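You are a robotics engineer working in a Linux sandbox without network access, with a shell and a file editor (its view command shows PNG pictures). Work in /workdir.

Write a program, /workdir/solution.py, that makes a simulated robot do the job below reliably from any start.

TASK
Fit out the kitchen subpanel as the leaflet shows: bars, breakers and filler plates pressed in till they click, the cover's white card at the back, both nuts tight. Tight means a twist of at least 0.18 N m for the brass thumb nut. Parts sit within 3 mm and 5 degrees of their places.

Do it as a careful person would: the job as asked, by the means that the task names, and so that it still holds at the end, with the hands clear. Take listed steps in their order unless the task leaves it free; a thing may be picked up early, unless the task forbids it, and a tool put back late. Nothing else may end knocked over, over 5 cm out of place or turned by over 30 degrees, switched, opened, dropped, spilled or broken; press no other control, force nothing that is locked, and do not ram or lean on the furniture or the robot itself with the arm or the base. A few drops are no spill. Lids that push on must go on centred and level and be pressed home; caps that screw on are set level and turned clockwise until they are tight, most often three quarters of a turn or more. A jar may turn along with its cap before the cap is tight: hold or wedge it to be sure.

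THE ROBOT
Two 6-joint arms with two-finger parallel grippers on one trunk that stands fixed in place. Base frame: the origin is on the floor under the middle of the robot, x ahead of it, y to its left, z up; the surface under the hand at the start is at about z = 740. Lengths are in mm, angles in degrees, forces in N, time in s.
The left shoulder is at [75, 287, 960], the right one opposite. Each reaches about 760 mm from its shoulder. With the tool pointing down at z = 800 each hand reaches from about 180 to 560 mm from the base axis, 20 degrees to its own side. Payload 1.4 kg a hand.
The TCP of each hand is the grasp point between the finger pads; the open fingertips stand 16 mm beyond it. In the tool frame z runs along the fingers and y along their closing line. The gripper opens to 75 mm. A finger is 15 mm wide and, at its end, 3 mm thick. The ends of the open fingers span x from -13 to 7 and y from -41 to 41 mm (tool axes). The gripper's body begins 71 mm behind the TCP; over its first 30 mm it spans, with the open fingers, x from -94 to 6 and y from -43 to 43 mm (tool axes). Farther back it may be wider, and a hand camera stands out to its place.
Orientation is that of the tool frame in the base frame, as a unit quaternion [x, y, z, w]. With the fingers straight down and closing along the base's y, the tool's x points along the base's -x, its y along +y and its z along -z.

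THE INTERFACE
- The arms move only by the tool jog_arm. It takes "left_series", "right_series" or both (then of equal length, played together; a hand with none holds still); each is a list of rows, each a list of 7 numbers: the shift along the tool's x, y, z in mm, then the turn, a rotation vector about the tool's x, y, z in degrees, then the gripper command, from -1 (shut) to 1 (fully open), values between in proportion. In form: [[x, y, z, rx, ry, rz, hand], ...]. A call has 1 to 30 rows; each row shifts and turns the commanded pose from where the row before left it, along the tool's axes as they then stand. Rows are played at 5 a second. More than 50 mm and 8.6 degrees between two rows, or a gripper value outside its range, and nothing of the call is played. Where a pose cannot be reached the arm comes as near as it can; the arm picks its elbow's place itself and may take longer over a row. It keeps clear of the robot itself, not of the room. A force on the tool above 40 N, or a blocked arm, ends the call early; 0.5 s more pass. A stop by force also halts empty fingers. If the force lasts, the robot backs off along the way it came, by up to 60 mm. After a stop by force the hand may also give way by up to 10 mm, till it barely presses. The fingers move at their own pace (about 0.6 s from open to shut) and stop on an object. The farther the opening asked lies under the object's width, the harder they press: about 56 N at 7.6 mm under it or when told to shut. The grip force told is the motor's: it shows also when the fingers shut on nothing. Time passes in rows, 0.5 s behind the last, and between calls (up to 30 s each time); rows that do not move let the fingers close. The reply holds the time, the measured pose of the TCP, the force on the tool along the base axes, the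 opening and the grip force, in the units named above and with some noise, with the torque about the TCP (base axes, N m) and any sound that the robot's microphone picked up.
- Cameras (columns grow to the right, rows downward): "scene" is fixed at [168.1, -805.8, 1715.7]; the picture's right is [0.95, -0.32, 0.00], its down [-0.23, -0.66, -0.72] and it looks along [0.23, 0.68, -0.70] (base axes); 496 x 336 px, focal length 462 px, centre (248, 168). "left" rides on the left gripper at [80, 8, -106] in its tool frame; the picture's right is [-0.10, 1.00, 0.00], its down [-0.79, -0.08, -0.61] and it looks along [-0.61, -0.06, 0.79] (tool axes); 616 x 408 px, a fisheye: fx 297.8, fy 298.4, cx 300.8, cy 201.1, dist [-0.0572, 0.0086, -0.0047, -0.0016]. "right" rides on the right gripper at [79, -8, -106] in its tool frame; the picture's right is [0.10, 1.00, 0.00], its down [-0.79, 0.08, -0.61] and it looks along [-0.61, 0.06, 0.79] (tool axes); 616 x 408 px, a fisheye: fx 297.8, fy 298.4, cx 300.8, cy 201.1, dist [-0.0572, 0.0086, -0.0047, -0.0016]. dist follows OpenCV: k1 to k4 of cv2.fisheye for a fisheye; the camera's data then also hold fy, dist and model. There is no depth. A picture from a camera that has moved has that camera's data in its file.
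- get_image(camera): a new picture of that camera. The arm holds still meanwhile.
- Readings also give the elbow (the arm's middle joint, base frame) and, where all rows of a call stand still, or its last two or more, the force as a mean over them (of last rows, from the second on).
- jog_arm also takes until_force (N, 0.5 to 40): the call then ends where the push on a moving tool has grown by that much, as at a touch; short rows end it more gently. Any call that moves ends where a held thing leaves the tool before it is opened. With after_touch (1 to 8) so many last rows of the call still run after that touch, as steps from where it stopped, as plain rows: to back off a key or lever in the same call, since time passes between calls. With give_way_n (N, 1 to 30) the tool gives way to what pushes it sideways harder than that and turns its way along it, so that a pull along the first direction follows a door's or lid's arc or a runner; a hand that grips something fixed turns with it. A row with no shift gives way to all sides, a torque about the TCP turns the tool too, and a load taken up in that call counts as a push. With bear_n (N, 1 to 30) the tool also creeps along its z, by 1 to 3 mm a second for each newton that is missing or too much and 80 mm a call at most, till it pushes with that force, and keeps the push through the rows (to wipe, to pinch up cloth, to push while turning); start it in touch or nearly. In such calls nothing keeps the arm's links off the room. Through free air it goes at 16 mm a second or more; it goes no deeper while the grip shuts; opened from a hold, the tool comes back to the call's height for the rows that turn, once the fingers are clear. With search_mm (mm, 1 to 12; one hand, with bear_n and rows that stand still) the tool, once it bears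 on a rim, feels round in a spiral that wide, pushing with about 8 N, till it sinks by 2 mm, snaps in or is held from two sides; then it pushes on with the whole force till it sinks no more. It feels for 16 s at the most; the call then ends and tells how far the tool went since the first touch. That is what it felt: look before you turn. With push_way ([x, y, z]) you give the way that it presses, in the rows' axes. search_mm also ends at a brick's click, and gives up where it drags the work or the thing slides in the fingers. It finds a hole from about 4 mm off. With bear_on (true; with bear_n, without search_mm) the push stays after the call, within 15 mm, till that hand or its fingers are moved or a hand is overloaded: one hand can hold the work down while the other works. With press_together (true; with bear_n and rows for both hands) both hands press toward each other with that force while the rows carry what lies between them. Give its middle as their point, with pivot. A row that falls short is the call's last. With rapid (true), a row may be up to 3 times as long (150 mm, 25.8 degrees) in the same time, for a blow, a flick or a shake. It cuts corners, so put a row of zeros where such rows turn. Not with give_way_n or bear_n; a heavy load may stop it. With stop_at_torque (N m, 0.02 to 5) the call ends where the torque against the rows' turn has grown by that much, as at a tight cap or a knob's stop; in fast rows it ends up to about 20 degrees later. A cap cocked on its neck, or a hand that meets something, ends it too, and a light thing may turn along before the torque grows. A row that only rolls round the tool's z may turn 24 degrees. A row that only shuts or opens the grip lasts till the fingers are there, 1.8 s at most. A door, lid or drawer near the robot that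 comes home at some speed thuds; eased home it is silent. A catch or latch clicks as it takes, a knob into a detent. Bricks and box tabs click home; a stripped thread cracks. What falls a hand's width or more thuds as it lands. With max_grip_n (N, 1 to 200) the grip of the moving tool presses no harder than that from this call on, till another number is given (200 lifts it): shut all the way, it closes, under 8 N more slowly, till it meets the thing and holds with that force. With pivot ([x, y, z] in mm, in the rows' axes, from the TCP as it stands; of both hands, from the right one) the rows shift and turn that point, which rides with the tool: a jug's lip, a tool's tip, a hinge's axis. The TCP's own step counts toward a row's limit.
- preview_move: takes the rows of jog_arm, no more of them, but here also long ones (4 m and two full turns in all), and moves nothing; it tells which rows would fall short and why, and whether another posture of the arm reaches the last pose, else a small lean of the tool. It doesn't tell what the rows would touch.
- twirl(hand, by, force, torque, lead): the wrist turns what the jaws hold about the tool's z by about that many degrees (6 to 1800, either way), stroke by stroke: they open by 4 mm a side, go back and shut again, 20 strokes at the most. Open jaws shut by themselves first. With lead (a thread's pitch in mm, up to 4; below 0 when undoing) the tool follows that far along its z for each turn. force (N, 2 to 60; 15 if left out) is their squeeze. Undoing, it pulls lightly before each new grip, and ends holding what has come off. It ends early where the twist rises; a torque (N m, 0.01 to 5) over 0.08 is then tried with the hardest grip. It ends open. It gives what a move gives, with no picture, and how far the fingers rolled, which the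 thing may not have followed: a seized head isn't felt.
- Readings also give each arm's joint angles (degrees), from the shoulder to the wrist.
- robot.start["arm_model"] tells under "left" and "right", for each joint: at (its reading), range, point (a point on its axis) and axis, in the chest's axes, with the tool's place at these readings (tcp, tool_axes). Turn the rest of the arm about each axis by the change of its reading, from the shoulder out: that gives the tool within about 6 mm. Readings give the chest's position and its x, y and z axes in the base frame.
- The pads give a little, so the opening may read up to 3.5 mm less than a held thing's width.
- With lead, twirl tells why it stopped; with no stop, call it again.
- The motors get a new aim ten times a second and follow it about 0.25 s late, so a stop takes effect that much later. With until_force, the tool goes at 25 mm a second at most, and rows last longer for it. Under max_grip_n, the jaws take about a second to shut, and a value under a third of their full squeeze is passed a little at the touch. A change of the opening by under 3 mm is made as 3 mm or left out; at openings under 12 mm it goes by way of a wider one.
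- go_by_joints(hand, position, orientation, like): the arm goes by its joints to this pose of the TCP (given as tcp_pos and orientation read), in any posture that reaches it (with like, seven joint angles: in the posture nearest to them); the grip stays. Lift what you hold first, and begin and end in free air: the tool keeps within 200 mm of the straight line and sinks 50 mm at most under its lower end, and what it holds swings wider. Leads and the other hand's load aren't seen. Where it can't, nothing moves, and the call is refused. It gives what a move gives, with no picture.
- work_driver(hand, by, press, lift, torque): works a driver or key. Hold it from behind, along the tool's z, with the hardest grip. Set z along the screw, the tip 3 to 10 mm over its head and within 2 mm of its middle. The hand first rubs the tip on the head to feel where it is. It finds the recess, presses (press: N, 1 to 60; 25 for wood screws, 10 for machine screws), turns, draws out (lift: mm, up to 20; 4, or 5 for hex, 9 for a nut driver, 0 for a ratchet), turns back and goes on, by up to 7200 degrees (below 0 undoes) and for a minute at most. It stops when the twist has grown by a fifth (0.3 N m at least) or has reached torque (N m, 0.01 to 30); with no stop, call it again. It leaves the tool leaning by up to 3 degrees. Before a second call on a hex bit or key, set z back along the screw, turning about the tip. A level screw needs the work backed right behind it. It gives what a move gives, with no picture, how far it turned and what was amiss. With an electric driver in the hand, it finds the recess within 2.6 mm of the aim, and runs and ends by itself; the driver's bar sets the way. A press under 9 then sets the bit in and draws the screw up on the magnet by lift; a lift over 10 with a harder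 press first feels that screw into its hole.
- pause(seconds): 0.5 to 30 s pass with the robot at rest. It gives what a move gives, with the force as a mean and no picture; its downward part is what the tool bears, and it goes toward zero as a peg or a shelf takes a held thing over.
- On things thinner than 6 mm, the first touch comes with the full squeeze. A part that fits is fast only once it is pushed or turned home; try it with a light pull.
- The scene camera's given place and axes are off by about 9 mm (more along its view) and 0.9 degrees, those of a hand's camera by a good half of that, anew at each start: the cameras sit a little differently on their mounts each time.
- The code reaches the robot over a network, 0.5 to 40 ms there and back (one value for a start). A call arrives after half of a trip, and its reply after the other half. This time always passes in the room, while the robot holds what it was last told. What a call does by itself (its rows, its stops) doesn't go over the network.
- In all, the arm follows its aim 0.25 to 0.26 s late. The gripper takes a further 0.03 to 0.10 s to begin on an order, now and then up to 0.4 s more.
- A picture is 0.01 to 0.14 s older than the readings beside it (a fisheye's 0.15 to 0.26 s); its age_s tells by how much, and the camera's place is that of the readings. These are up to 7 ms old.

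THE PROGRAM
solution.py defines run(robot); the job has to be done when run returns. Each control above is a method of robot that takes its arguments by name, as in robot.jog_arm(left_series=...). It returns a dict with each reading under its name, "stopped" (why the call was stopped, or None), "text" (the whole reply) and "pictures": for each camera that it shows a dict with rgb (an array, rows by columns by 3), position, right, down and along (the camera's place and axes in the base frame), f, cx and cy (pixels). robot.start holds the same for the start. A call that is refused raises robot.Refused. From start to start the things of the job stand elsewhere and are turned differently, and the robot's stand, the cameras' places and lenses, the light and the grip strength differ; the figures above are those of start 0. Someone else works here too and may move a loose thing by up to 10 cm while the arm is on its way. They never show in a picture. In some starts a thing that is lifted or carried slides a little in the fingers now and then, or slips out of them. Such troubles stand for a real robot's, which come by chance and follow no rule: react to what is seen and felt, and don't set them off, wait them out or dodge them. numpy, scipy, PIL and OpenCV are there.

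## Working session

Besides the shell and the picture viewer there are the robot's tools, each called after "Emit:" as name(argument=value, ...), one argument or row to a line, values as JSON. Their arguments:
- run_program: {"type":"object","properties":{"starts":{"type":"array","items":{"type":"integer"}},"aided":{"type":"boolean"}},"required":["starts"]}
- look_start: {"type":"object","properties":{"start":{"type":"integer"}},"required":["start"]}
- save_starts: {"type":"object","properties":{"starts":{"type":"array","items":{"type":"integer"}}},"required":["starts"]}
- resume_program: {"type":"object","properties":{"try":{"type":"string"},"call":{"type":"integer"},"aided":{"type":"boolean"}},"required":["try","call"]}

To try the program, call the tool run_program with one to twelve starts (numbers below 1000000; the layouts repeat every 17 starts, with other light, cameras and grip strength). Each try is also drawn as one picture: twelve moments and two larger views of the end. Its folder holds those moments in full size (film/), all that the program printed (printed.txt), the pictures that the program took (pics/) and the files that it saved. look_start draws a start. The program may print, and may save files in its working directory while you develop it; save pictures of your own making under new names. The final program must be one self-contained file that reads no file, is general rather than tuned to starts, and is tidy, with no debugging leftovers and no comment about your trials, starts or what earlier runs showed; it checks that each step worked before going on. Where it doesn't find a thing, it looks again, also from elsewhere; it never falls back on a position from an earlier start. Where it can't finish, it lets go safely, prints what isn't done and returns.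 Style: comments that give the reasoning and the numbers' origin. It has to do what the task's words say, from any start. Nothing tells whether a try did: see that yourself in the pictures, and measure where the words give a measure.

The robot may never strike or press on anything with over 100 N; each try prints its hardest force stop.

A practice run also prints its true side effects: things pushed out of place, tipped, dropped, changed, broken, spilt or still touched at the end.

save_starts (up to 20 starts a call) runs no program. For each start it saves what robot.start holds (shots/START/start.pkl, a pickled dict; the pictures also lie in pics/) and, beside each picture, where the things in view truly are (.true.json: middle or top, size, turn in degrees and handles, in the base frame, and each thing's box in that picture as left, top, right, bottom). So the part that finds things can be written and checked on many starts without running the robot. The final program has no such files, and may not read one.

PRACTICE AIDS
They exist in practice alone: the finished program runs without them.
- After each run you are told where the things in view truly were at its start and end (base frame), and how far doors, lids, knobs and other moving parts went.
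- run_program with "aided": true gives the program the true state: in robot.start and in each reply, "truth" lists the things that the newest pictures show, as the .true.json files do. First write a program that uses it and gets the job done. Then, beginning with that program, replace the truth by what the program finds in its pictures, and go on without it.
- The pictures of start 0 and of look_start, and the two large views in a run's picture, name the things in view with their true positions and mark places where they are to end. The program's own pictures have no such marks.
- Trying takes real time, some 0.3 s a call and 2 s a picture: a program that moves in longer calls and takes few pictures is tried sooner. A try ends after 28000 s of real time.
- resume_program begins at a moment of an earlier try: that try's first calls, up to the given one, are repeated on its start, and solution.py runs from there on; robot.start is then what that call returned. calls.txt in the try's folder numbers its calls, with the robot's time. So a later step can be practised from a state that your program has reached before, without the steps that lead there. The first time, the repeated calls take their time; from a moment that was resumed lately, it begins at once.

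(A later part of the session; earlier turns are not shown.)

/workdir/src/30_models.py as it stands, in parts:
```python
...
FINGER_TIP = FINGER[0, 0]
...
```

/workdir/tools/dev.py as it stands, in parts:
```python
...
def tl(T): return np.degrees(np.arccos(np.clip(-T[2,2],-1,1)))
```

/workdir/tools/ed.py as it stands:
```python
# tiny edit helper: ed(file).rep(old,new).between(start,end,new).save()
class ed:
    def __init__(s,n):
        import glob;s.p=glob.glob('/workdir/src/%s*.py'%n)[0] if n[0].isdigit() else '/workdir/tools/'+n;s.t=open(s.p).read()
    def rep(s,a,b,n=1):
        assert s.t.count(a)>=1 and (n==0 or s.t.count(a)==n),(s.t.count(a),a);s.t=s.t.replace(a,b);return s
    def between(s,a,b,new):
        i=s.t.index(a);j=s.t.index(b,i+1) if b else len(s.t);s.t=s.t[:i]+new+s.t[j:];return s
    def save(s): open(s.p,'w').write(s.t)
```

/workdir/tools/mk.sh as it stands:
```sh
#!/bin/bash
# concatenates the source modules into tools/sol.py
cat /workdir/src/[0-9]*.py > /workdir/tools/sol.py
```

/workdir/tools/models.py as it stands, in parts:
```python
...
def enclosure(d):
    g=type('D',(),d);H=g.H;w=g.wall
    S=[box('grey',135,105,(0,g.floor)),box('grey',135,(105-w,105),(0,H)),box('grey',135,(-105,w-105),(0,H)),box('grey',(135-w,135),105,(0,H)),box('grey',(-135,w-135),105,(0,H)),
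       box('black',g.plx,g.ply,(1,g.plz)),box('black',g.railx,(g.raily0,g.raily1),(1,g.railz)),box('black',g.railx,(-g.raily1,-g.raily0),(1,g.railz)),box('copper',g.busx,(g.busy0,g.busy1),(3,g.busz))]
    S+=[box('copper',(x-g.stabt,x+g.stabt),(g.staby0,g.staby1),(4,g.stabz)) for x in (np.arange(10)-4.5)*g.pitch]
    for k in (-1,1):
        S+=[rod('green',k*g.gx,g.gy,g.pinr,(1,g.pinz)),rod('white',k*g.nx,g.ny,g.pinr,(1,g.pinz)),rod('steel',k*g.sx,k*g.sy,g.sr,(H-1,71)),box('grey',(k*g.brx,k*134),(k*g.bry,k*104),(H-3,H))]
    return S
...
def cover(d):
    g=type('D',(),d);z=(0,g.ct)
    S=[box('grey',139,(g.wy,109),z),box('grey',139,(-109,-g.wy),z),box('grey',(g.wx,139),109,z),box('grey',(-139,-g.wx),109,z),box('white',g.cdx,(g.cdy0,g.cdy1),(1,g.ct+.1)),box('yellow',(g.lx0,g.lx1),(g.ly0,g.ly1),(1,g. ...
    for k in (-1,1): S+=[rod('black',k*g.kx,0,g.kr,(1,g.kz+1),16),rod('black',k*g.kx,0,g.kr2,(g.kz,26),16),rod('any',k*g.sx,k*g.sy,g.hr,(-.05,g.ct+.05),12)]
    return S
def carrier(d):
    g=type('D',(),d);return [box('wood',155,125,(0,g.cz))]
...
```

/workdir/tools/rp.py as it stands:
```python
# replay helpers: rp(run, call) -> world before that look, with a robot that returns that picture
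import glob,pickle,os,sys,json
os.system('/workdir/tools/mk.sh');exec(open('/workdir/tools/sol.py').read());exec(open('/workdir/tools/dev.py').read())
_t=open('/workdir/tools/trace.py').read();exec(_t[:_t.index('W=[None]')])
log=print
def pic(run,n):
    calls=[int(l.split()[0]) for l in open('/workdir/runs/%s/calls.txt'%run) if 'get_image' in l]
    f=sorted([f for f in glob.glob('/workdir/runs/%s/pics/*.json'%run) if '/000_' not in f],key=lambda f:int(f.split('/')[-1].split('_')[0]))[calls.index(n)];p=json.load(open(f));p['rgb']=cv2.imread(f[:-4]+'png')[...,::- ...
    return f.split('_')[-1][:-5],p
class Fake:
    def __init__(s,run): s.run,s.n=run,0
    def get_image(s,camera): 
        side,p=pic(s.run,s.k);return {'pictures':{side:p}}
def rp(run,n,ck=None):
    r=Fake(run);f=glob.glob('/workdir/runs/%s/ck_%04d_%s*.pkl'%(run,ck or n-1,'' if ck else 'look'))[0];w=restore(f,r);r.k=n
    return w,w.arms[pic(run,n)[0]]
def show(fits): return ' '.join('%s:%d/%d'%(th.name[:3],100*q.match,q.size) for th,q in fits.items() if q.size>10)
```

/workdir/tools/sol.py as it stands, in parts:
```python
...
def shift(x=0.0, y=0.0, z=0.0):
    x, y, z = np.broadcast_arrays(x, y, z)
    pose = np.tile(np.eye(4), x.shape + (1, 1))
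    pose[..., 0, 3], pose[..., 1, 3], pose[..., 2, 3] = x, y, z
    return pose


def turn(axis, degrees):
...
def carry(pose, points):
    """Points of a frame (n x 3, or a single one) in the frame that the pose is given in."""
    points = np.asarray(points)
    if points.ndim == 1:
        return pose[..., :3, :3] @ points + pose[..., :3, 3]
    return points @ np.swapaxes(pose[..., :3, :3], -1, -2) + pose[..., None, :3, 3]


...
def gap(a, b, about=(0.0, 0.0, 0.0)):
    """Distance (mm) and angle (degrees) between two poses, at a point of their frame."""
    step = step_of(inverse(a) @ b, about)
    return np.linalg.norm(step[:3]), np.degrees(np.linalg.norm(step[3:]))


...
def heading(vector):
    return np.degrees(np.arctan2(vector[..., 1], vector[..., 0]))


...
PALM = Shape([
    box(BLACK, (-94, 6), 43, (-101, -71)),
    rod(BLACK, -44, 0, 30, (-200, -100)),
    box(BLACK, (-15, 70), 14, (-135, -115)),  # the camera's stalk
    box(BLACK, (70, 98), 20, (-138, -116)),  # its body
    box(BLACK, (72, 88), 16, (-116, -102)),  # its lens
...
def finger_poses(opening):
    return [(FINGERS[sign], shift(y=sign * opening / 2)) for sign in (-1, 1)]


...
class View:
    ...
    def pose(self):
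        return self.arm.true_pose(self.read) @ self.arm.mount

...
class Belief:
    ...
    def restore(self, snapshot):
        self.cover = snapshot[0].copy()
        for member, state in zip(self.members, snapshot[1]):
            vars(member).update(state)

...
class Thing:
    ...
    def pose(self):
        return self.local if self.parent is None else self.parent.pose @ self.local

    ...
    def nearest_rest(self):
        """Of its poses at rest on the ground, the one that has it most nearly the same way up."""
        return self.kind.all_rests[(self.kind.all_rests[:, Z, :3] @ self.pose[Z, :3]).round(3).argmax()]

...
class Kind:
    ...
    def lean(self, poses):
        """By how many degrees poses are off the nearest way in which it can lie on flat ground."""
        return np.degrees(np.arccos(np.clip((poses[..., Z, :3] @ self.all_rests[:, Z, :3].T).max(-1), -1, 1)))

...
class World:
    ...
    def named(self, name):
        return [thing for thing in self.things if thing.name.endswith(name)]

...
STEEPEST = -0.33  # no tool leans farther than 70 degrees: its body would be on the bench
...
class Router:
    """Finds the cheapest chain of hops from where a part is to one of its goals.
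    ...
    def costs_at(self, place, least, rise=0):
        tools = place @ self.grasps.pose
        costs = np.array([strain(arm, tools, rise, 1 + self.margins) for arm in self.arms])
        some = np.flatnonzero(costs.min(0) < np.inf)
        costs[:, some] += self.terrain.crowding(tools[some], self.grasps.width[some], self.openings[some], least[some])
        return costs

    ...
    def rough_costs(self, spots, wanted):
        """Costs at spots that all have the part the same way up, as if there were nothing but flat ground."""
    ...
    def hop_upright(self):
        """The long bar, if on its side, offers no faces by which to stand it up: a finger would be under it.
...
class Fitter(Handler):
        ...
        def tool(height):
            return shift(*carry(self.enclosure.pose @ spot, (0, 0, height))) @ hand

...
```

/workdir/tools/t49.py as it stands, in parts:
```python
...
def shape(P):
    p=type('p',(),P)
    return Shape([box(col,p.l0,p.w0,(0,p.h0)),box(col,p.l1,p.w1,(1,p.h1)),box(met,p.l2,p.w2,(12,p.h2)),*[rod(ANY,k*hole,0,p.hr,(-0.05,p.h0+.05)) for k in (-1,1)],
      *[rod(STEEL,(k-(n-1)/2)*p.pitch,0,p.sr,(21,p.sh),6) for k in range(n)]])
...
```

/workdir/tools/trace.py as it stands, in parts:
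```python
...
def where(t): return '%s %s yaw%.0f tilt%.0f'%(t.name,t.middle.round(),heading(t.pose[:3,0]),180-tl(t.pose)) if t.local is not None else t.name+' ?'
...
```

```bash
cd /workdir/tools; cat > /tmp/q.py <<'E'
exec(open('rp.py').read())
w=restore(glob.glob('/workdir/runs/029_start14/ck_0030_neutralbar.pkl')[0],None);th=w.named('neutral bar')[0]
r=Router(w,th,collections.Counter());G=r.grasps;end=th.shape.high[X]
print(end,th.pose,w.enclosure.middle,w.cover.middle,w.carrier.middle)
by_tab=np.abs(carry(G.pose,(0,0,FINGER_TIP))[:,X])>end-12
phi=np.degrees(np.arccos(np.abs(G.pose[:,X,Z])))
spots,fees=r.spots(np.eye(4));print(len(spots))
def show(c,t):
    for a in (0,1):
        k=np.flatnonzero((c[a]<np.inf)&by_tab&(G.family==3));print(t,a,sorted({(int(round(phi[i])),int(np.sign(G.pose[i,X,X]*G.pose[i,X,3])),int(np.sign(G.pose[i,Y,Z])),int(np.sign(G.pose[i,X,3]))) for i in k}))
for slope in (26,32,38,45):
  for keep in (32,):
    drop=(2*end*np.sin(np.radians(slope))-keep)
    show(np.min([r.costs_at(shift(z=-drop)@s@shift(k*end,0,1)@turn(Y,k*slope)@shift(-k*end),r.margins,drop) for s in spots[:150] for k in (-1,1)],0),'end %d %d'%(slope,keep))
sp,_=r.spots(th.nearest_rest());print(len(sp));show(np.min([r.costs_at(s,r.margins) for s in sp[:200]],0),'lying')
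E
time python3 /tmp/q.py; grep -v "^    look" ../runs/029_start14/log.txt | head -40; sed -n 1,118p ../src/30_models.py
```

```text
63.0 [[  0.   -0.   -1.  596.4]
 [ -1.    0.   -0.   47.7]
 [  0.    1.   -0.  756.8]
 [  0.    0.    0.    1. ]] [464.8 313.7 774.6] [467.  606.7 753.3] [492.9 -19.5 748.5]
144
end 26 32 0 [(0, -1, -1, -1), (0, -1, 1, 1), (0, 1, -1, -1), (0, 1, 1, 1), (10, -1, -1, -1), (10, -1, -1, 1), (10, -1, 1, -1), (10, -1, 1, 1), (10, 1, -1, -1), (10, 1, -1, 1), (10, 1, 1, -1), (10, 1, 1, 1), (20, -1, -1, -1), (20, -1, -1, 1), (20, -1, 1, -1), (20, -1, 1, 1), (20, 1, -1, -1), (20, 1, -1, 1), (20, 1, 1, -1), (20, 1, 1, 1), (30, -1, -1, -1), (30, -1, -1, 1), (30, -1, 1, -1), (30, -1, 1, 1), (30, 1, -1, -1), (30, 1, -1, 1), (30, 1, 1, -1), (30, 1, 1, 1), (40, -1, -1, -1), (40, -1, -1, 1), (40, -1, 1, -1), (40, -1, 1, 1)]
end 26 32 1 [(0, -1, -1, -1), (0, -1, 1, 1), (10, -1, -1, -1), (10, -1, -1, 1), (10, -1, 1, 1), (10, 1, -1, 1), (10, 1, 1, -1), (20, -1, -1, -1), (20, -1, 1, 1), (20, 1, -1, 1), (20, 1, 1, -1), (30, -1, -1, -1), (30, -1, 1, 1), (30, 1, 1, -1), (40, -1, -1, -1), (40, -1, 1, 1)]
end 32 32 0 [(0, -1, -1, -1), (0, -1, 1, 1), (0, 1, -1, -1), (0, 1, 1, 1), (10, -1, -1, -1), (10, -1, -1, 1), (10, -1, 1, -1), (10, -1, 1, 1), (10, 1, -1, -1), (10, 1, -1, 1), (10, 1, 1, -1), (10, 1, 1, 1), (20, -1, -1, -1), (20, -1, -1, 1), (20, -1, 1, -1), (20, -1, 1, 1), (20, 1, -1, -1), (20, 1, -1, 1), (20, 1, 1, -1), (20, 1, 1, 1), (30, -1, -1, -1), (30, -1, -1, 1), (30, -1, 1, -1), (30, -1, 1, 1), (30, 1, -1, -1), (30, 1, -1, 1), (30, 1, 1, -1), (30, 1, 1, 1), (40, -1, -1, -1), (40, -1, -1, 1), (40, -1, 1, -1), (40, -1, 1, 1), (40, 1, -1, -1), (40, 1, 1, -1), (40, 1, 1, 1), (50, -1, -1, -1), (50, -1, -1, 1), (50, -1, 1, -1), (50, -1, 1, 1)]
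end 32 32 1 [(0, -1, -1, -1), (0, -1, 1, 1), (0, 1, 1, 1), (10, -1, -1, -1), (10, -1, -1, 1), (10, -1, 1, -1), (10, -1, 1, 1), (10, 1, -1, 1), (10, 1, 1, -1), (10, 1, 1, 1), (20, -1, -1, -1), (20, -1, 1, -1), (20, -1, 1, 1), (20, 1, -1, 1), (20, 1, 1, -1), (30, -1, -1, -1), (30, -1, -1, 1), (30, -1, 1, 1), (30, 1, 1, -1), (40, -1, -1, -1), (40, -1, 1, -1), (40, -1, 1, 1), (50, -1, -1, -1), (50, -1, 1, -1), (50, -1, 1, 1)]
end 38 32 0 [(0, -1, -1, -1), (0, -1, 1, 1), (0, 1, -1, -1), (0, 1, 1, 1), (10, -1, -1, -1), (10, -1, -1, 1), (10, -1, 1, -1), (10, -1, 1, 1), (10, 1, -1, -1), (10, 1, -1, 1), (10, 1, 1, -1), (10, 1, 1, 1), (20, -1, -1, -1), (20, -1, -1, 1), (20, -1, 1, -1), (20, -1, 1, 1), (20, 1, -1, -1), (20, 1, -1, 1), (20, 1, 1, -1), (20, 1, 1, 1), (30, -1, -1, -1), (30, -1, -1, 1), (30, -1, 1, -1), (30, -1, 1, 1), (30, 1, -1, -1), (30, 1, -1, 1), (30, 1, 1, -1), (30, 1, 1, 1), (40, -1, -1, -1), (40, -1, -1, 1), (40, -1, 1, -1), (40, -1, 1, 1), (40, 1, -1, -1), (40, 1, -1, 1), (40, 1, 1, -1), (40, 1, 1, 1), (50, -1, -1, -1), (50, -1, -1, 1), (50, -1, 1, -1), (50, -1, 1, 1)]
end 38 32 1 [(0, -1, -1, -1), (0, -1, 1, 1), (0, 1, -1, -1), (0, 1, 1, 1), (10, -1, -1, -1), (10, -1, -1, 1), (10, -1, 1, -1), (10, -1, 1, 1), (10, 1, -1, -1), (10, 1, -1, 1), (10, 1, 1, -1), (20, -1, -1, -1), (20, -1, -1, 1), (20, -1, 1, 1), (20, 1, -1, 1), (20, 1, 1, -1), (30, -1, -1, -1), (30, -1, -1, 1), (30, -1, 1, 1), (40, -1, -1, -1), (40, -1, -1, 1), (40, -1, 1, -1), (40, -1, 1, 1), (50, -1, -1, -1), (50, -1, -1, 1), (50, -1, 1, -1), (50, -1, 1, 1)]
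end 45 32 0 [(0, -1, -1, -1), (0, -1, 1, 1), (0, 1, -1, -1), (0, 1, 1, 1), (10, -1, -1, -1), (10, -1, -1, 1), (10, -1, 1, -1), (10, -1, 1, 1), (10, 1, -1, -1), (10, 1, -1, 1), (10, 1, 1, -1), (10, 1, 1, 1), (20, -1, -1, -1), (20, -1, -1, 1), (20, -1, 1, -1), (20, -1, 1, 1), (20, 1, -1, -1), (20, 1, -1, 1), (20, 1, 1, -1), (20, 1, 1, 1), (30, -1, -1, -1), (30, -1, -1, 1), (30, -1, 1, -1), (30, -1, 1, 1), (30, 1, -1, -1), (30, 1, -1, 1), (30, 1, 1, -1), (30, 1, 1, 1), (40, -1, -1, -1), (40, -1, -1, 1), (40, -1, 1, -1), (40, -1, 1, 1), (40, 1, -1, -1), (40, 1, -1, 1), (40, 1, 1, -1), (40, 1, 1, 1), (50, -1, -1, -1), (50, -1, -1, 1), (50, -1, 1, -1), (50, -1, 1, 1), (60, -1, -1, -1), (60, -1, -1, 1), (60, -1, 1, -1), (60, -1, 1, 1)]
end 45 32 1 [(0, -1, -1, -1), (0, -1, 1, 1), (0, 1, -1, -1), (0, 1, 1, 1), (10, -1, -1, -1), (10, -1, 1, -1), (10, -1, 1, 1), (10, 1, -1, -1), (10, 1, -1, 1), (10, 1, 1, -1), (20, -1, -1, -1), (20, -1, -1, 1), (20, -1, 1, -1), (20, -1, 1, 1), (20, 1, 1, -1), (30, -1, -1, -1), (30, -1, -1, 1), (30, -1, 1, -1), (30, -1, 1, 1), (40, -1, -1, -1), (40, -1, -1, 1), (40, -1, 1, -1), (40, -1, 1, 1), (50, -1, -1, -1), (50, -1, -1, 1), (50, -1, 1, -1), (50, -1, 1, 1)]
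135
lying 0 [(40, 1, -1, -1), (40, 1, -1, 1), (50, -1, -1, -1), (50, -1, -1, 1), (50, 1, -1, -1), (50, 1, -1, 1), (60, -1, -1, -1), (60, -1, -1, 1), (60, 1, -1, -1), (60, 1, -1, 1), (70, -1, -1, -1), (70, -1, -1, 1), (70, 1, -1, -1), (70, 1, -1, 1), (80, -1, -1, -1), (80, -1, -1, 1), (90, -1, -1, -1), (90, -1, -1, 1)]
lying 1 [(40, 1, -1, -1), (40, 1, -1, 1), (50, 1, -1, -1), (50, 1, -1, 1), (60, 1, -1, -1), (70, 1, -1, -1)]
 SURVEY [0 t0 c0]
   choose True cover [465. 607. 753.] yaw8 tilt0
   choose True leaflet [819. 299. 872.] yaw11 tilt0
   choose True red breaker [398. -55. 782.] yaw-90 tilt0
   choose True red breaker [465. 158. 773.] yaw-112 tilt0
   choose True blue breaker [325.  47. 757.] yaw179 tilt80
   choose True blue breaker [ 398. -110.  783.] yaw-90 tilt0
   choose True green breaker [509.  26. 782.] yaw-90 tilt0
   choose True yellow breaker [509. -27. 782.] yaw-90 tilt0
   choose True black breaker [350. 137. 765.] yaw117 tilt80
   choose True carrier [493. -19. 749.] yaw0 tilt0
   choose True neutral bar [582.  48. 756.] yaw-90 tilt93
   choose True ground bar [641. -94. 757.] yaw114 tilt90
   choose True filler [ 503. -126.  755.] yaw-90 tilt8
   choose True filler [504. -75. 754.] yaw-90 tilt8
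   choose True nut [ 575. -116.  757.] yaw176 tilt0
   choose True nut [665. 159. 748.] yaw-42 tilt0
 surveyed [30 t56 c56] [] [(array([-0.1,  1.3, -0.7, -0.5, -1.1,  1. ]), array([ 0. , -0.8])), (array([-0.3, -0.3, -0.5, -2.2, -0.1,  2.6]), array([-0.5, -0.2]))]
INSTALL neutral bar [30 t56 c59] 307MB
  plan 0.8s neutral bar [582.  48. 756.] yaw-90 tilt93 None
  plan 0.1s neutral bar [582.  48. 756.] yaw-90 tilt93 left fam2 tilt30>30 skew0 [431. 676. 751.] up0.0
  take [30 t56 c61]
    follow filler
    down [ 0.  -0.4  0.7 -0.3 -0.2  0.2] [-1.  0.  0.]
  took True w23.7/23.5 [-1.4  0.  -0.2 -0.6 -0.1 -0.6]
  plan 0.1s neutral bar [567.  51. 847.] yaw-89 tilt89 None
  plan 0.1s neutral bar [567.  51. 847.] yaw-89 tilt89 left fam-1 tilt30>30 skew0 [383. 662. 751.] up0.0
  set_down [41 t103 c64]
    down [ 0.3 -0.  -0.9  0.2 -0.2  0.1] [ 0. -1.  0.]
  lies neutral bar [379. 649. 751.] yaw-22 tilt90 [ 1.1  0.1 -0.4 -0.1 -0.6 -0. ]
  plan 0.7s neutral bar [379. 649. 751.] yaw-22 tilt90 None
  plan 0.0s neutral bar [379. 649. 751.] yaw-22 tilt90 left fam2 tilt10>66 skew0 FINAL
  take [54 t120 c67]
    down [-0.5  1.   1.1 -0.3 -0.3 -0.1] [ 0. -0. -1.]
  took True w23.7/23.5 [ 0.4  0.  -1.2 -0.3  0.3  0. ]
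  plan 0.1s neutral bar [380. 648. 853.] yaw-22 tilt89 None
  plan 0.0s neutral bar [380. 648. 853.] yaw-22 tilt89 left fam-1 tilt10>66 skew0 FINAL
  set_down [63 t133 c70]
    down [-0.3  2.7 -0.  -0.7  0.1 -0.4] [-0.  0.  0.]
  lies neutral bar [410. 679. 757.] yaw157 tilt0 [  0.5  -2.5  -2.1 -24.    0.    0.2]
# The kit's parts, measured in hand-camera pictures. Each frame has z up from the foot; in the
# enclosure and the cover x runs from slot 1 to slot 10 and y points to the back (the bus side).

SLOT_PITCH = 19.0
STUD = np.array([112.0, 80.0])  # one stud stands here, the other opposite
RIM = 55.5  # height of the enclosure's wall
BOARD = 9.0  # thickness of the carrier's board


def enclosure_solids():
    solids = [box(GREY, 135, 105, (0, 2)), box(BLACK, 98.3, 39.5, (1, 8.5)), box(COPPER, 94.5, (16, 34.5), (3, 9.3))]
    for k in (-1, 1):
        solids += [
            box(GREY, 135, (103 * k, 105 * k), (0, RIM)),
            box(GREY, (133 * k, 135 * k), 105, (0, RIM)),
            box(ANY, 135.02, (104.9 * k, 105.02 * k), (0.02, RIM - 0.02)),  # outside, the walls mirror the bench
            box(ANY, (134.9 * k, 135.02 * k), 105.02, (0.02, RIM - 0.02)),
            box(GREY, (100 * k, 134 * k), (68.5 * k, 104 * k), (RIM - 3, RIM)),
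            box(BLACK, 98.5, (39.7 * k, 43.3 * k), (1, 14.5)),
            rod(GREEN, 40 * k, -66, 1.8, (1, 9.7)),
            rod(WHITE, 56 * k, 66, 1.8, (1, 9.7)),
            rod(STEEL, *(STUD * k), 3, (RIM - 1, 71)),
        ]
    stabs = (np.arange(10) - 4.5) * SLOT_PITCH
    return solids + [box(COPPER, (x - 0.8, x + 0.8), (18.4, 32), (4, 17.7)) for x in stabs]


def cover_solids():
    sheet = (0, 2.5)
    solids = [box(WHITE, 95.2, (34.2, 83), (1, 2.6)), box(YELLOW, (-10, 70), (-87, -53), (1, 2.6))]
    for k in (-1, 1):
        solids += [
            box(GREY, 139, (22 * k, 109 * k), sheet),
            box(GREY, (95.3 * k, 139 * k), 109, sheet),
            rod(BLACK, 120 * k, 0, 8.6, (1, 23), 16),
            rod(BLACK, 120 * k, 0, 10.6, (22, 26), 16),
            rod(ANY, *(STUD * k), 4, (-0.05, 2.55), 12),  # a hole, drawn as a patch of unknown colour
        ]
    return solids


def breaker_solids(colour, poles):
    half = poles * SLOT_PITCH / 2 - 0.7
    solids = [
        box(BLACK, half, 38, (0, 43.8)),
        box(colour, half + 0.05, 20.9, (43, 57.6)),
        box(colour, half - 3.2, (3.3, 10.7), (57, 67)),
    ]
    for x in (np.arange(poles) - (poles - 1) / 2) * SLOT_PITCH:
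        solids += [rod(BRASS, x, -29.2, 3.7, (43, 44.8)), box(BRASS, (x - 3.8, x + 3.8), (-38.1, -37), (25, 36.6))]
    return solids


def bar_solids(colour, metal, hole):
    return [
        box(colour, hole + 7, 8, (0, 7.6)),
        box(colour, hole - 8.1, 7.75, (1, 13.4)),
        box(metal, hole - 10.2, 6.1, (12, 23.5)),
        *[rod(ANY, k * hole, 0, 2.65, (-0.05, 7.65)) for k in (-1, 1)],
    ]


def bar_screws(hole, count):
    return [rod(STEEL, (hole - 10.6) * (2 * k + 1 - count) / count, 0, 2.5, (23, 28.5), 6) for k in range(count)]


def filler_solids():
    return [box(WHITE, 8.8, 24.4, (7, 15)), box(WHITE, 8, 21, (0, 8))]


def nut_solids():
    return [rod(BRASS, 0, 0, 8.5, (0, 7), 16), rod(BRASS, 0, 0, 12.6, (6, 16), 24), rod(BLACK, 0, 0, 2.9, (-0.05, 16.05))]


CELLS = np.array([(-95, 88), (-95, 20), (-95, -35), (-95, -90), (15, 98), (15, 45), (15, -8)])  # the carrier's, for breakers


def carrier_solids():
    solids = [box(PLY, 155, 125, (0, BOARD))]
    for (x, y), half in zip(CELLS, [21.5] + 6 * [12]):
        solids += [box(PLY, (x - 25, x + 25), (rib - 1.5, rib + 1.5), (1, 17)) for rib in (y - half, y + half)]
    return solids


def leaflet_solids():
    """An A3 card that leans back over its flat foot."""
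    return [(WHITE, carry(turn(Y, 27.5), box(WHITE, (0, 2), 210, (0, 297))[1])), box(WHITE, (2, 140), 210, (-1, 1))]


# A finger's cross-sections in the tool frame (z, x from, x to, y from, y to; y from its pad),
# measured in side views of one hand by the other: a wedge whose back slopes away from the camera.
FINGER = np.array([
    [15.3, -4.8, 6.0, 0, 2.75], [0.3, -18.2, 6.15, 0, 5.3], [-11.4, -28.5, 6.3, 0.7, 7.25],
    [-29.7, -44.9, 6.45, 1.9, 14.65], [-45, -58.5, 6.6, 2.8, 20.8], [-52, -94, 6.6, 4, 23], [-71, -94, 6.6, 4, 23],
])
FINGER_TIP = FINGER[0, 0]


def finger_solids(sign):
    rings = [[(x, sign * y, row[0]) for x in row[1:3] for y in row[3:]] for row in FINGER]
    return [(BLACK, np.array(a + b)) for a, b in zip(rings, rings[1:])]


FINGERS = {sign: Shape(finger_solids(sign), 3.0) for sign in (-1, 1)}
PALM = Shape([
    box(BLACK, (-94, 6), 43, (-101, -71)),
    rod(BLACK, -44, 0, 30, (-200, -100)),
    box(BLACK, (-15, 70), 14, (-135, -115)),  # the camera's stalk
    box(BLACK, (70, 98), 20, (-138, -116)),  # its body
    box(BLACK, (72, 88), 16, (-116, -102)),  # its lens
], 8.0)
SHOULDER_PLATE = Shape([box(BLACK, (-50, 174), 434, (790, 852))])  # the trunk's top, which both arms stand on


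def finger_poses(opening):
    return [(FINGERS[sign], shift(y=sign * opening / 2)) for sign in (-1, 1)]


real	0m8.956s
user	0m9.481s
sys	0m0.069s
```

```bash
cd /workdir/tools; cat > /tmp/q.py <<'E'
exec(open('rp.py').read())
w=restore(glob.glob('/workdir/runs/029_start14/ck_0030_neutralbar.pkl')[0],None);th=w.named('neutral bar')[0]
r=Router(w,th,collections.Counter());G=r.grasps;end=th.shape.high[X]
by_tab=np.abs(carry(G.pose,(0,0,FINGER_TIP))[:,X])>end-12
phi=np.degrees(np.arccos(np.abs(G.pose[:,X,Z])))
# real clearance over flat ground at the end of the ride
for slope in (26,32,38,45):
  for i in np.flatnonzero(by_tab&(G.family==3)&(G.pose[:,X,3]>0)&(phi>35)&(phi<65)):
    pose=shift(-end,0,1)@turn(Y,-slope)@shift(end);grasp=G.pose[i];tool=pose@grasp
    if tool[Z,Z]>STEEPEST: continue
    raised,lower=np.sign(pose[Z,X]),-np.sign(tool[Z,Y]);e=raised*end
    flat=shift(*carry(pose,(-e,0,0)))@turn(Z,heading(pose[:3,X]))@shift(e)
    tip=carry(grasp,(0,lower*7.6/2,FINGER_TIP));hand=shift(*-tip)@grasp@shift(y=lower*(7.6-50)/2)
    out=[]
    for back,tipped in ((0,0),(22,25)):
        T=flat@shift(*tip+(raised*back,0,4))@turn(Y,-slope-raised*tipped)@hand
        out+=[min(carry(T@p,s.corners)[:,Z].min() for s,p in finger_poses(50)),carry(T,PALM.corners)[:,Z].min()]
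    print(slope,int(round(phi[i])),int(np.sign(G.pose[i,X,X]*G.pose[i,X,3])),int(np.sign(G.pose[i,Y,Z])),'tip',tip,'lean%.0f'%tl(tool),np.array(out),'tcp',(flat@shift(*tip+(0,0,4))@turn(Y,-slope)@hand)[Z,3].round(),'planned',(tool[Z,3]-2*end*np.sin(np.radians(slope))).round())
E
time python3 /tmp/q.py
```

```text
26 40 -1 1 tip [57.2  0.6  0. ] lean70 [ 0.8 16.1  0.3 36.5] tcp 33.0 planned 7.0
26 40 1 1 tip [57.2  0.6  0. ] lean70 [-19.6  -8.7 -16.4  -1.9] tcp 33.0 planned 7.0
26 40 1 -1 tip [57.2 -0.6  0. ] lean70 [-19.6  -8.7 -16.4  -1.9] tcp 33.0 planned 7.0
26 40 -1 -1 tip [57.2 -0.6  0. ] lean70 [ 0.8 16.1  0.3 36.5] tcp 33.0 planned 7.0
26 40 -1 1 tip [54.6  2.9  0. ] lean70 [ 0.8 16.1  0.3 36.5] tcp 33.0 planned 6.0
26 40 1 1 tip [54.6  2.9  0. ] lean70 [-19.6  -8.7 -16.4  -1.9] tcp 33.0 planned 6.0
26 40 1 -1 tip [54.6 -2.9  0. ] lean70 [-19.6  -8.7 -16.4  -1.9] tcp 33.0 planned 6.0
26 40 -1 -1 tip [54.6 -2.9  0. ] lean70 [ 0.8 16.1  0.3 36.5] tcp 33.0 planned 6.0
32 50 -1 1 tip [57.4  0.8  0. ] lean70 [ 0.2 14.2 -0.4 15.5] tcp 31.0 planned 6.0
32 50 1 1 tip [57.4  0.8  0. ] lean70 [-29.7 -19.  -31.6 -18.7] tcp 31.0 planned 6.0
32 40 -1 1 tip [57.2  0.6  0. ] lean66 [ 0.6 22.7  0.3 37.8] tcp 32.0 planned 7.0
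32 40 1 1 tip [57.2  0.6  0. ] lean66 [-19.2  -7.3 -15.   -0. ] tcp 32.0 planned 7.0
32 40 1 -1 tip [57.2 -0.6  0. ] lean66 [-19.2  -7.3 -15.   -0. ] tcp 32.0 planned 7.0
32 40 -1 -1 tip [57.2 -0.6  0. ] lean66 [ 0.6 22.7  0.3 37.8] tcp 32.0 planned 7.0
32 50 1 -1 tip [57.4 -0.8  0. ] lean70 [-29.7 -19.  -31.6 -18.7] tcp 31.0 planned 6.0
32 50 -1 -1 tip [57.4 -0.8  0. ] lean70 [ 0.2 14.2 -0.4 15.5] tcp 31.0 planned 6.0
32 50 -1 1 tip [55.1  3.4 -0. ] lean70 [ 0.2 14.2 -0.4 15.5] tcp 31.0 planned 5.0
32 50 1 1 tip [55.1  3.4 -0. ] lean70 [-29.7 -19.  -31.6 -18.7] tcp 31.0 planned 5.0
32 40 -1 1 tip [54.6  2.9  0. ] lean66 [ 0.6 22.7  0.3 37.8] tcp 32.0 planned 6.0
32 40 1 1 tip [54.6  2.9  0. ] lean66 [-19.2  -7.3 -15.   -0. ] tcp 32.0 planned 6.0
32 40 1 -1 tip [54.6 -2.9  0. ] lean66 [-19.2  -7.3 -15.   -0. ] tcp 32.0 planned 6.0
32 40 -1 -1 tip [54.6 -2.9  0. ] lean66 [ 0.6 22.7  0.3 37.8] tcp 32.0 planned 6.0
32 50 1 -1 tip [55.1 -3.4  0. ] lean70 [-29.7 -19.  -31.6 -18.7] tcp 31.0 planned 5.0
32 50 -1 -1 tip [55.1 -3.4  0. ] lean70 [ 0.2 14.2 -0.4 15.5] tcp 31.0 planned 5.0
38 50 -1 1 tip [57.4  0.8  0. ] lean67 [ 0.  14.7 -0.3 15.6] tcp 31.0 planned 7.0
38 50 1 1 tip [57.4  0.8  0. ] lean67 [-30.8 -19.4 -31.1 -17.9] tcp 31.0 planned 7.0
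38 40 -1 1 tip [57.2  0.6  0. ] lean62 [ 0.5 29.1  0.3 38.7] tcp 32.0 planned 8.0
38 40 1 1 tip [57.2  0.6  0. ] lean62 [-18.6  -5.7 -13.3   1.9] tcp 32.0 planned 8.0
38 40 1 -1 tip [57.2 -0.6  0. ] lean62 [-18.6  -5.7 -13.3   1.9] tcp 32.0 planned 8.0
38 40 -1 -1 tip [57.2 -0.6  0. ] lean62 [ 0.5 29.1  0.3 38.7] tcp 32.0 planned 8.0
38 50 1 -1 tip [57.4 -0.8  0. ] lean67 [-30.8 -19.4 -31.1 -17.9] tcp 31.0 planned 7.0
38 50 -1 -1 tip [57.4 -0.8  0. ] lean67 [ 0.  14.7 -0.3 15.6] tcp 31.0 planned 7.0
38 50 -1 1 tip [55.1  3.4 -0. ] lean67 [ 0.  14.7 -0.3 15.6] tcp 31.0 planned 5.0
38 50 1 1 tip [55.1  3.4 -0. ] lean67 [-30.8 -19.4 -31.1 -17.9] tcp 31.0 planned 5.0
38 40 -1 1 tip [54.6  2.9  0. ] lean62 [ 0.5 29.1  0.3 38.7] tcp 32.0 planned 6.0
38 40 1 1 tip [54.6  2.9  0. ] lean62 [-18.6  -5.7 -13.3   1.9] tcp 32.0 planned 6.0
38 40 1 -1 tip [54.6 -2.9  0. ] lean62 [-18.6  -5.7 -13.3   1.9] tcp 32.0 planned 6.0
38 40 -1 -1 tip [54.6 -2.9  0. ] lean62 [ 0.5 29.1  0.3 38.7] tcp 32.0 planned 6.0
38 50 1 -1 tip [55.1 -3.4  0. ] lean67 [-30.8 -19.4 -31.1 -17.9] tcp 31.0 planned 5.0
38 50 -1 -1 tip [55.1 -3.4  0. ] lean67 [ 0.  14.7 -0.3 15.6] tcp 31.0 planned 5.0
45 60 -1 1 tip [57.5  0.9  0. ] lean69 [ -0.6  -5.1  -0.8 -11.4] tcp 28.0 planned 5.0
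45 60 1 1 tip [57.5  0.9  0. ] lean69 [-45.  -34.8 -47.7 -37.1] tcp 28.0 planned 5.0
45 50 -1 1 tip [57.4  0.8  0. ] lean63 [-0.2 15.1 -0.3 15.5] tcp 30.0 planned 7.0
45 50 1 1 tip [57.4  0.8  0. ] lean63 [-31.6 -19.4 -29.9 -16.7] tcp 30.0 planned 7.0
45 40 -1 1 tip [57.2  0.6  0. ] lean57 [ 0.3 34.9  0.4 39.4] tcp 31.0 planned 8.0
45 40 1 1 tip [57.2  0.6  0. ] lean57 [-17.5  -3.7 -11.2   4.2] tcp 31.0 planned 8.0
45 40 1 -1 tip [57.2 -0.6  0. ] lean57 [-17.5  -3.7 -11.2   4.2] tcp 31.0 planned 8.0
45 40 -1 -1 tip [57.2 -0.6  0. ] lean57 [ 0.3 34.9  0.4 39.4] tcp 31.0 planned 8.0
45 50 1 -1 tip [57.4 -0.8  0. ] lean63 [-31.6 -19.4 -29.9 -16.7] tcp 30.0 planned 7.0
45 50 -1 -1 tip [57.4 -0.8  0. ] lean63 [-0.2 15.1 -0.3 15.5] tcp 30.0 planned 7.0
45 60 1 -1 tip [57.5 -0.9  0. ] lean69 [-45.  -34.8 -47.7 -37.1] tcp 28.0 planned 5.0
45 60 -1 -1 tip [57.5 -0.9  0. ] lean69 [ -0.6  -5.1  -0.8 -11.4] tcp 28.0 planned 5.0
45 60 -1 1 tip [55.8  3.9 -0. ] lean69 [ -0.6  -5.1  -0.8 -11.4] tcp 28.0 planned 4.0
45 60 1 1 tip [55.8  3.9 -0. ] lean69 [-45.  -34.8 -47.7 -37.1] tcp 28.0 planned 4.0
45 50 -1 1 tip [55.1  3.4 -0. ] lean63 [-0.2 15.1 -0.3 15.5] tcp 30.0 planned 5.0
45 50 1 1 tip [55.1  3.4 -0. ] lean63 [-31.6 -19.4 -29.9 -16.7] tcp 30.0 planned 5.0
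45 40 -1 1 tip [54.6  2.9  0. ] lean57 [ 0.3 34.9  0.4 39.4] tcp 31.0 planned 6.0
45 40 1 1 tip [54.6  2.9  0. ] lean57 [-17.5  -3.7 -11.2   4.2] tcp 31.0 planned 6.0
45 40 1 -1 tip [54.6 -2.9  0. ] lean57 [-17.5  -3.7 -11.2   4.2] tcp 31.0 planned 6.0
45 40 -1 -1 tip [54.6 -2.9  0. ] lean57 [ 0.3 34.9  0.4 39.4] tcp 31.0 planned 6.0
45 50 1 -1 tip [55.1 -3.4  0. ] lean63 [-31.6 -19.4 -29.9 -16.7] tcp 30.0 planned 5.0
45 50 -1 -1 tip [55.1 -3.4  0. ] lean63 [-0.2 15.1 -0.3 15.5] tcp 30.0 planned 5.0
45 60 1 -1 tip [55.8 -3.9  0. ] lean69 [-45.  -34.8 -47.7 -37.1] tcp 28.0 planned 4.0
45 60 -1 -1 tip [55.8 -3.9  0. ] lean69 [ -0.6  -5.1  -0.8 -11.4] tcp 28.0 planned 4.0
real	0m0.905s
user	0m1.472s
sys	0m0.087s
```

```bash
cd /workdir/tools; python3 - <<'E'
from ed import ed
ed('80').rep("(-1, 1), (26, 32)):","(-1, 1), (26, 32, 38)):").rep("np.sin(np.radians(slope)) - 18  # the hand then sinks till it is just over the ground","np.sin(np.radians(slope)) - 25  # the hand then opens to 50 mm and sinks to the ground").save()
E
cat > /tmp/q.py <<'E'
exec(open('rp.py').read())
w=restore(glob.glob('/workdir/runs/029_start14/ck_0030_neutralbar.pkl')[0],None);th=w.named('neutral bar')[0]
for n in range(4):
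    t0=time.time();r=Router(w,th,collections.Counter());h=r.hop_upright()
    if not h: print(None);break
    print(h.arm.side,h.family,tl(th.pose@h.approach),tl(h.target@h.grasp),gap(h.grasp,h.approach),h.target[:3,3],th.kind.lean(h.target),time.time()-t0)
    th.local=h.target
    if th.kind.lean(h.target)>20: break
E
time python3 /tmp/q.py; cat ../src/50_belief.py
```

```text
None
# ---------------------------------------------------------------------------------------------
# What is known: one Kalman filter over the arms' errors and the poses of all things
# ---------------------------------------------------------------------------------------------


class Belief:
    """Joint covariance of its members' errors. Each member keeps its own estimate and can correct it."""

    def __init__(self):
        self.cover, self.members = np.zeros((0, 0)), []

    def join(self, member, cover):
        member.block = slice(len(self.cover), len(self.cover) + len(cover))
        self.cover = np.pad(self.cover, (0, len(cover)))
        self.cover[member.block, member.block] = cover
        self.members.append(member)

    def snapshot(self):
        return self.cover.copy(), [dict(vars(member)) for member in self.members]

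    def restore(self, snapshot):
        self.cover = snapshot[0].copy()
        for member, state in zip(self.members, snapshot[1]):
            vars(member).update(state)

    def rows(self, member, matrix):
        """A matrix over one member's errors, widened to all errors."""
        wide = np.zeros((len(matrix), len(self.cover)))
        wide[:, member.block] = matrix
        return wide

    def redefine(self, member, rows, noise):
        """The member's errors become these combinations of all errors, plus new noise."""
        self.cover[member.block] = rows @ self.cover
        self.cover[:, member.block] = self.cover @ rows.T
        self.loosen(member, noise)

    def loosen(self, member, noise):
        self.cover[member.block, member.block] += noise

    def doubt(self, rows):
        return rows @ self.cover @ rows.T

    def update(self, rows, information, pull):
        """Take in a measurement of rows @ errors, given by its normal equations."""
        shared = self.cover @ rows.T
        gain = shared @ np.linalg.inv(np.eye(len(rows)) + information @ rows @ shared)
        self.cover -= gain @ information @ shared.T
        self.cover = (self.cover + self.cover.T) / 2
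        correction = gain @ pull
        for member in self.members:
            member.correct(correction[member.block])

    def measure(self, rows, values, deviations):
        information = np.diag(1 / np.broadcast_to(deviations, len(rows)) ** 2)
        self.update(rows, information, information @ values)


class Thing:
    """A thing of the job. It rests in the room, or rides on a parent: an arm or another thing."""

    def __init__(self, belief, name, kind):
        self.belief, self.name, self.kind, self.shape = belief, name, kind, kind.shape
        self.parent, self.local = None, None  # no pose until it is found
        self.as_gripped = None  # where it sat in the hand at the first look
        belief.join(self, np.eye(6))

    @property
    def pose(self):
        return self.local if self.parent is None else self.parent.pose @ self.local

    @property
    def root(self):
        return self.parent.root if isinstance(self.parent, Thing) else self

    @property
    def middle(self):
        return carry(self.pose, self.shape.middle)

    def correct(self, step):
        if self.local is not None:
            self.local = self.local @ nudge(step, self.shape.middle)

    def twist_map(self, about):
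        return twist_map(self.pose @ shift(*self.shape.middle), about)

    def twist_rows(self, about):
        """How the errors move the thing, as a step round a base point."""
        rows = self.belief.rows(self, self.twist_map(about))
        return rows if self.parent is None else rows + self.parent.twist_rows(about)

    def rows_from(self, other):
        """How the errors move the thing, in its own frame, as seen from an arm or another thing."""
        middle = self.middle
        rows = self.twist_rows(middle) - (0 if other is None else other.twist_rows(middle))
        return np.linalg.solve(self.twist_map(middle), rows)

    def doubt_in(self, frame, cover):
        """A covariance of steps in the axes of any frame, as one of the thing's own errors."""
        rows = np.linalg.solve(self.twist_map(frame[:3, 3]), twist_map(frame, frame[:3, 3]))
        return rows @ cover @ rows.T

    def sliding(self, mm):
        """The covariance of a slide by about so much: between the pads if a hand holds it, else over the ground."""
        degrees = np.degrees(mm / self.shape.radius)
        if self.root.parent is None:
            return self.doubt_in(shift(*self.middle), spread([mm, mm, mm / 10], [degrees / 10, degrees / 10, degrees]))
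        if self.kind.large:  # its weight also tips it across the pads
            return self.doubt_in(self.parent.pose, spread(mm, 2 * mm))
        return self.doubt_in(self.parent.pose @ shift(z=10), spread([mm, 0.4, mm], [0.7, 1.3 * mm, 0.7]))

    def put(self, local, parent, cover):
        """Start anew from this pose."""
        self.local, self.parent = local, parent
        self.belief.redefine(self, self.belief.rows(self, np.zeros((6, 6))), cover)

    def hand_over(self, parent, noise):
        """From now on it rides on another parent (None: it rests)."""
        self.belief.redefine(self, self.rows_from(parent), noise)
        self.local = self.pose if parent is None else inverse(parent.pose) @ self.pose
        self.parent = parent

    def nearest_rest(self):
        """Of its poses at rest on the ground, the one that has it most nearly the same way up."""
        return self.kind.all_rests[(self.kind.all_rests[:, Z, :3] @ self.pose[Z, :3]).round(3).argmax()]

    def lay(self, rest, floor):
        """It is known to lie flat on a floor of that height, the same way up as in this pose."""
        rows, up = self.twist_rows(self.middle), self.pose[:3, :3] @ rest[Z, :3]
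        drop = self.middle[Z] - floor - carry(rest, self.shape.middle)[Z]
        self.belief.measure(rows[2:5], [-drop, up[Y], -up[X]], [0.2, 0.004, 0.004])


real	0m5.873s
user	0m6.837s
sys	0m0.172s
```

```bash
cd /workdir/tools; cat > /tmp/q.py <<'E'
exec(open('rp.py').read())
w=restore(glob.glob('/workdir/runs/029_start14/ck_0030_neutralbar.pkl')[0],None);th=w.named('neutral bar')[0]
r=Router(w,th,collections.Counter());G=r.grasps;end=th.shape.high[X]
by_tab=np.abs(carry(G.pose,(0,0,FINGER_TIP))[:,X])>end-12
phi=np.degrees(np.arccos(np.abs(G.pose[:,X,Z])))
spots,fees=r.spots(np.eye(4));print(len(spots));print(spots[:,:3,3].min(0),spots[:,:3,3].max(0))
E=np.min([np.where(by_tab,r.costs_at(shift(z=-(d:=2*end*np.sin(np.radians(sl))-25))@s@shift(k*end,0,1)@turn(Y,k*sl)@shift(-k*end),r.margins,d),np.inf) for s in spots for k in (-1,1) for sl in (26,32,38)],0)
sp,_=r.spots(th.nearest_rest());print(len(sp));L=np.min([r.costs_at(s,r.margins) for s in sp],0)
S=r.costs_at(th.pose,r.margins,15)
f=lambda c:[(int(a),int(G.family[i]),int(round(phi[i])),int(np.sign(G.pose[i,X,X]*G.pose[i,X,3])),int(np.sign(G.pose[i,Y,Z])),int(np.sign(G.pose[i,X,3]))) for a,i in zip(*np.nonzero(c<np.inf))]
print('both',sorted(set(f(E+L))));print('E',sorted({x for x in f(E) if x[2]>=40}));print('L',sorted({x for x in f(L) if x[1]==3}));print('start+L',sorted(set(f(S+L))))
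E
time python3 /tmp/q.py
```

```text
144
[350.2 -79.8 740. ] [613.7 693.  749.1]
135
both [(0, 3, 50, -1, -1, -1), (0, 3, 50, -1, -1, 1)]
E [(0, 3, 40, -1, -1, -1), (0, 3, 40, -1, -1, 1), (0, 3, 40, -1, 1, -1), (0, 3, 40, -1, 1, 1), (0, 3, 50, -1, -1, -1), (0, 3, 50, -1, -1, 1), (0, 3, 50, -1, 1, -1), (0, 3, 50, -1, 1, 1), (1, 3, 40, -1, -1, -1), (1, 3, 40, -1, -1, 1), (1, 3, 40, -1, 1, -1), (1, 3, 40, -1, 1, 1), (1, 3, 50, -1, -1, -1), (1, 3, 50, -1, -1, 1), (1, 3, 50, -1, 1, -1), (1, 3, 50, -1, 1, 1)]
L [(0, 3, 40, 1, -1, -1), (0, 3, 40, 1, -1, 1), (0, 3, 50, -1, -1, -1), (0, 3, 50, -1, -1, 1), (0, 3, 50, 1, -1, -1), (0, 3, 50, 1, -1, 1), (0, 3, 60, -1, -1, -1), (0, 3, 60, -1, -1, 1), (0, 3, 60, 1, -1, -1), (0, 3, 60, 1, -1, 1), (0, 3, 70, -1, -1, -1), (0, 3, 70, -1, -1, 1), (0, 3, 70, 1, -1, -1), (0, 3, 70, 1, -1, 1), (0, 3, 80, -1, -1, -1), (0, 3, 80, -1, -1, 1), (0, 3, 90, -1, -1, -1), (0, 3, 90, -1, -1, 1), (1, 3, 40, 1, -1, -1), (1, 3, 40, 1, -1, 1), (1, 3, 50, 1, -1, -1), (1, 3, 50, 1, -1, 1), (1, 3, 60, 1, -1, -1), (1, 3, 70, 1, -1, -1)]
start+L [(0, 2, 40, -1, -1, 1), (0, 2, 50, -1, -1, -1), (0, 2, 60, -1, -1, -1), (0, 2, 60, 1, -1, 1), (0, 2, 70, -1, -1, -1)]
real	0m5.541s
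user	0m6.241s
sys	0m0.068s
```

```bash
cd /workdir/tools; cat >> /tmp/q.py <<'E'
C=np.array([r.costs_at(s,r.margins) for s in sp]);R=r.rough_costs(sp,np.ones(S.shape,bool))
ok=(E+L)<np.inf
for n,s in enumerate(sp):
    if (C[n][ok]<np.inf).any(): print(n,s[:3,3],C[n][ok],R[n][ok],(C[n]<np.inf).sum(),((C[n]+S)<np.inf).sum(),((R[n]+S)<np.inf).sum())
print(r.hop_upright())
E
time python3 /tmp/q.py | tail -n +8
```

```text
8 [396.7 661.7 751.1] [inf inf 0.3] [inf inf inf] 41 0 0
24 [431.1 676.2 751.1] [0.2 inf inf] [inf inf inf] 59 4 4
45 [602.7 -39.8 756.9] [0.5 0.5 inf] [inf inf inf] 3 0 0
66 [410.7 528.5 750.7] [inf inf 0.3] [inf inf inf] 52 0 0
100 [450.5 680.9 751.1] [0.3 inf inf] [inf inf inf] 43 3 3
115 [397.5 536.  750.7] [0.2 inf inf] [inf inf inf] 76 4 3
116 [442.7 657.7 751. ] [0.3 inf inf] [inf inf inf] 40 2 2
118 [403.6 653.4 751. ] [0.3 inf inf] [inf inf inf] 43 1 1
None
real	0m10.678s
user	0m11.688s
sys	0m0.176s
```

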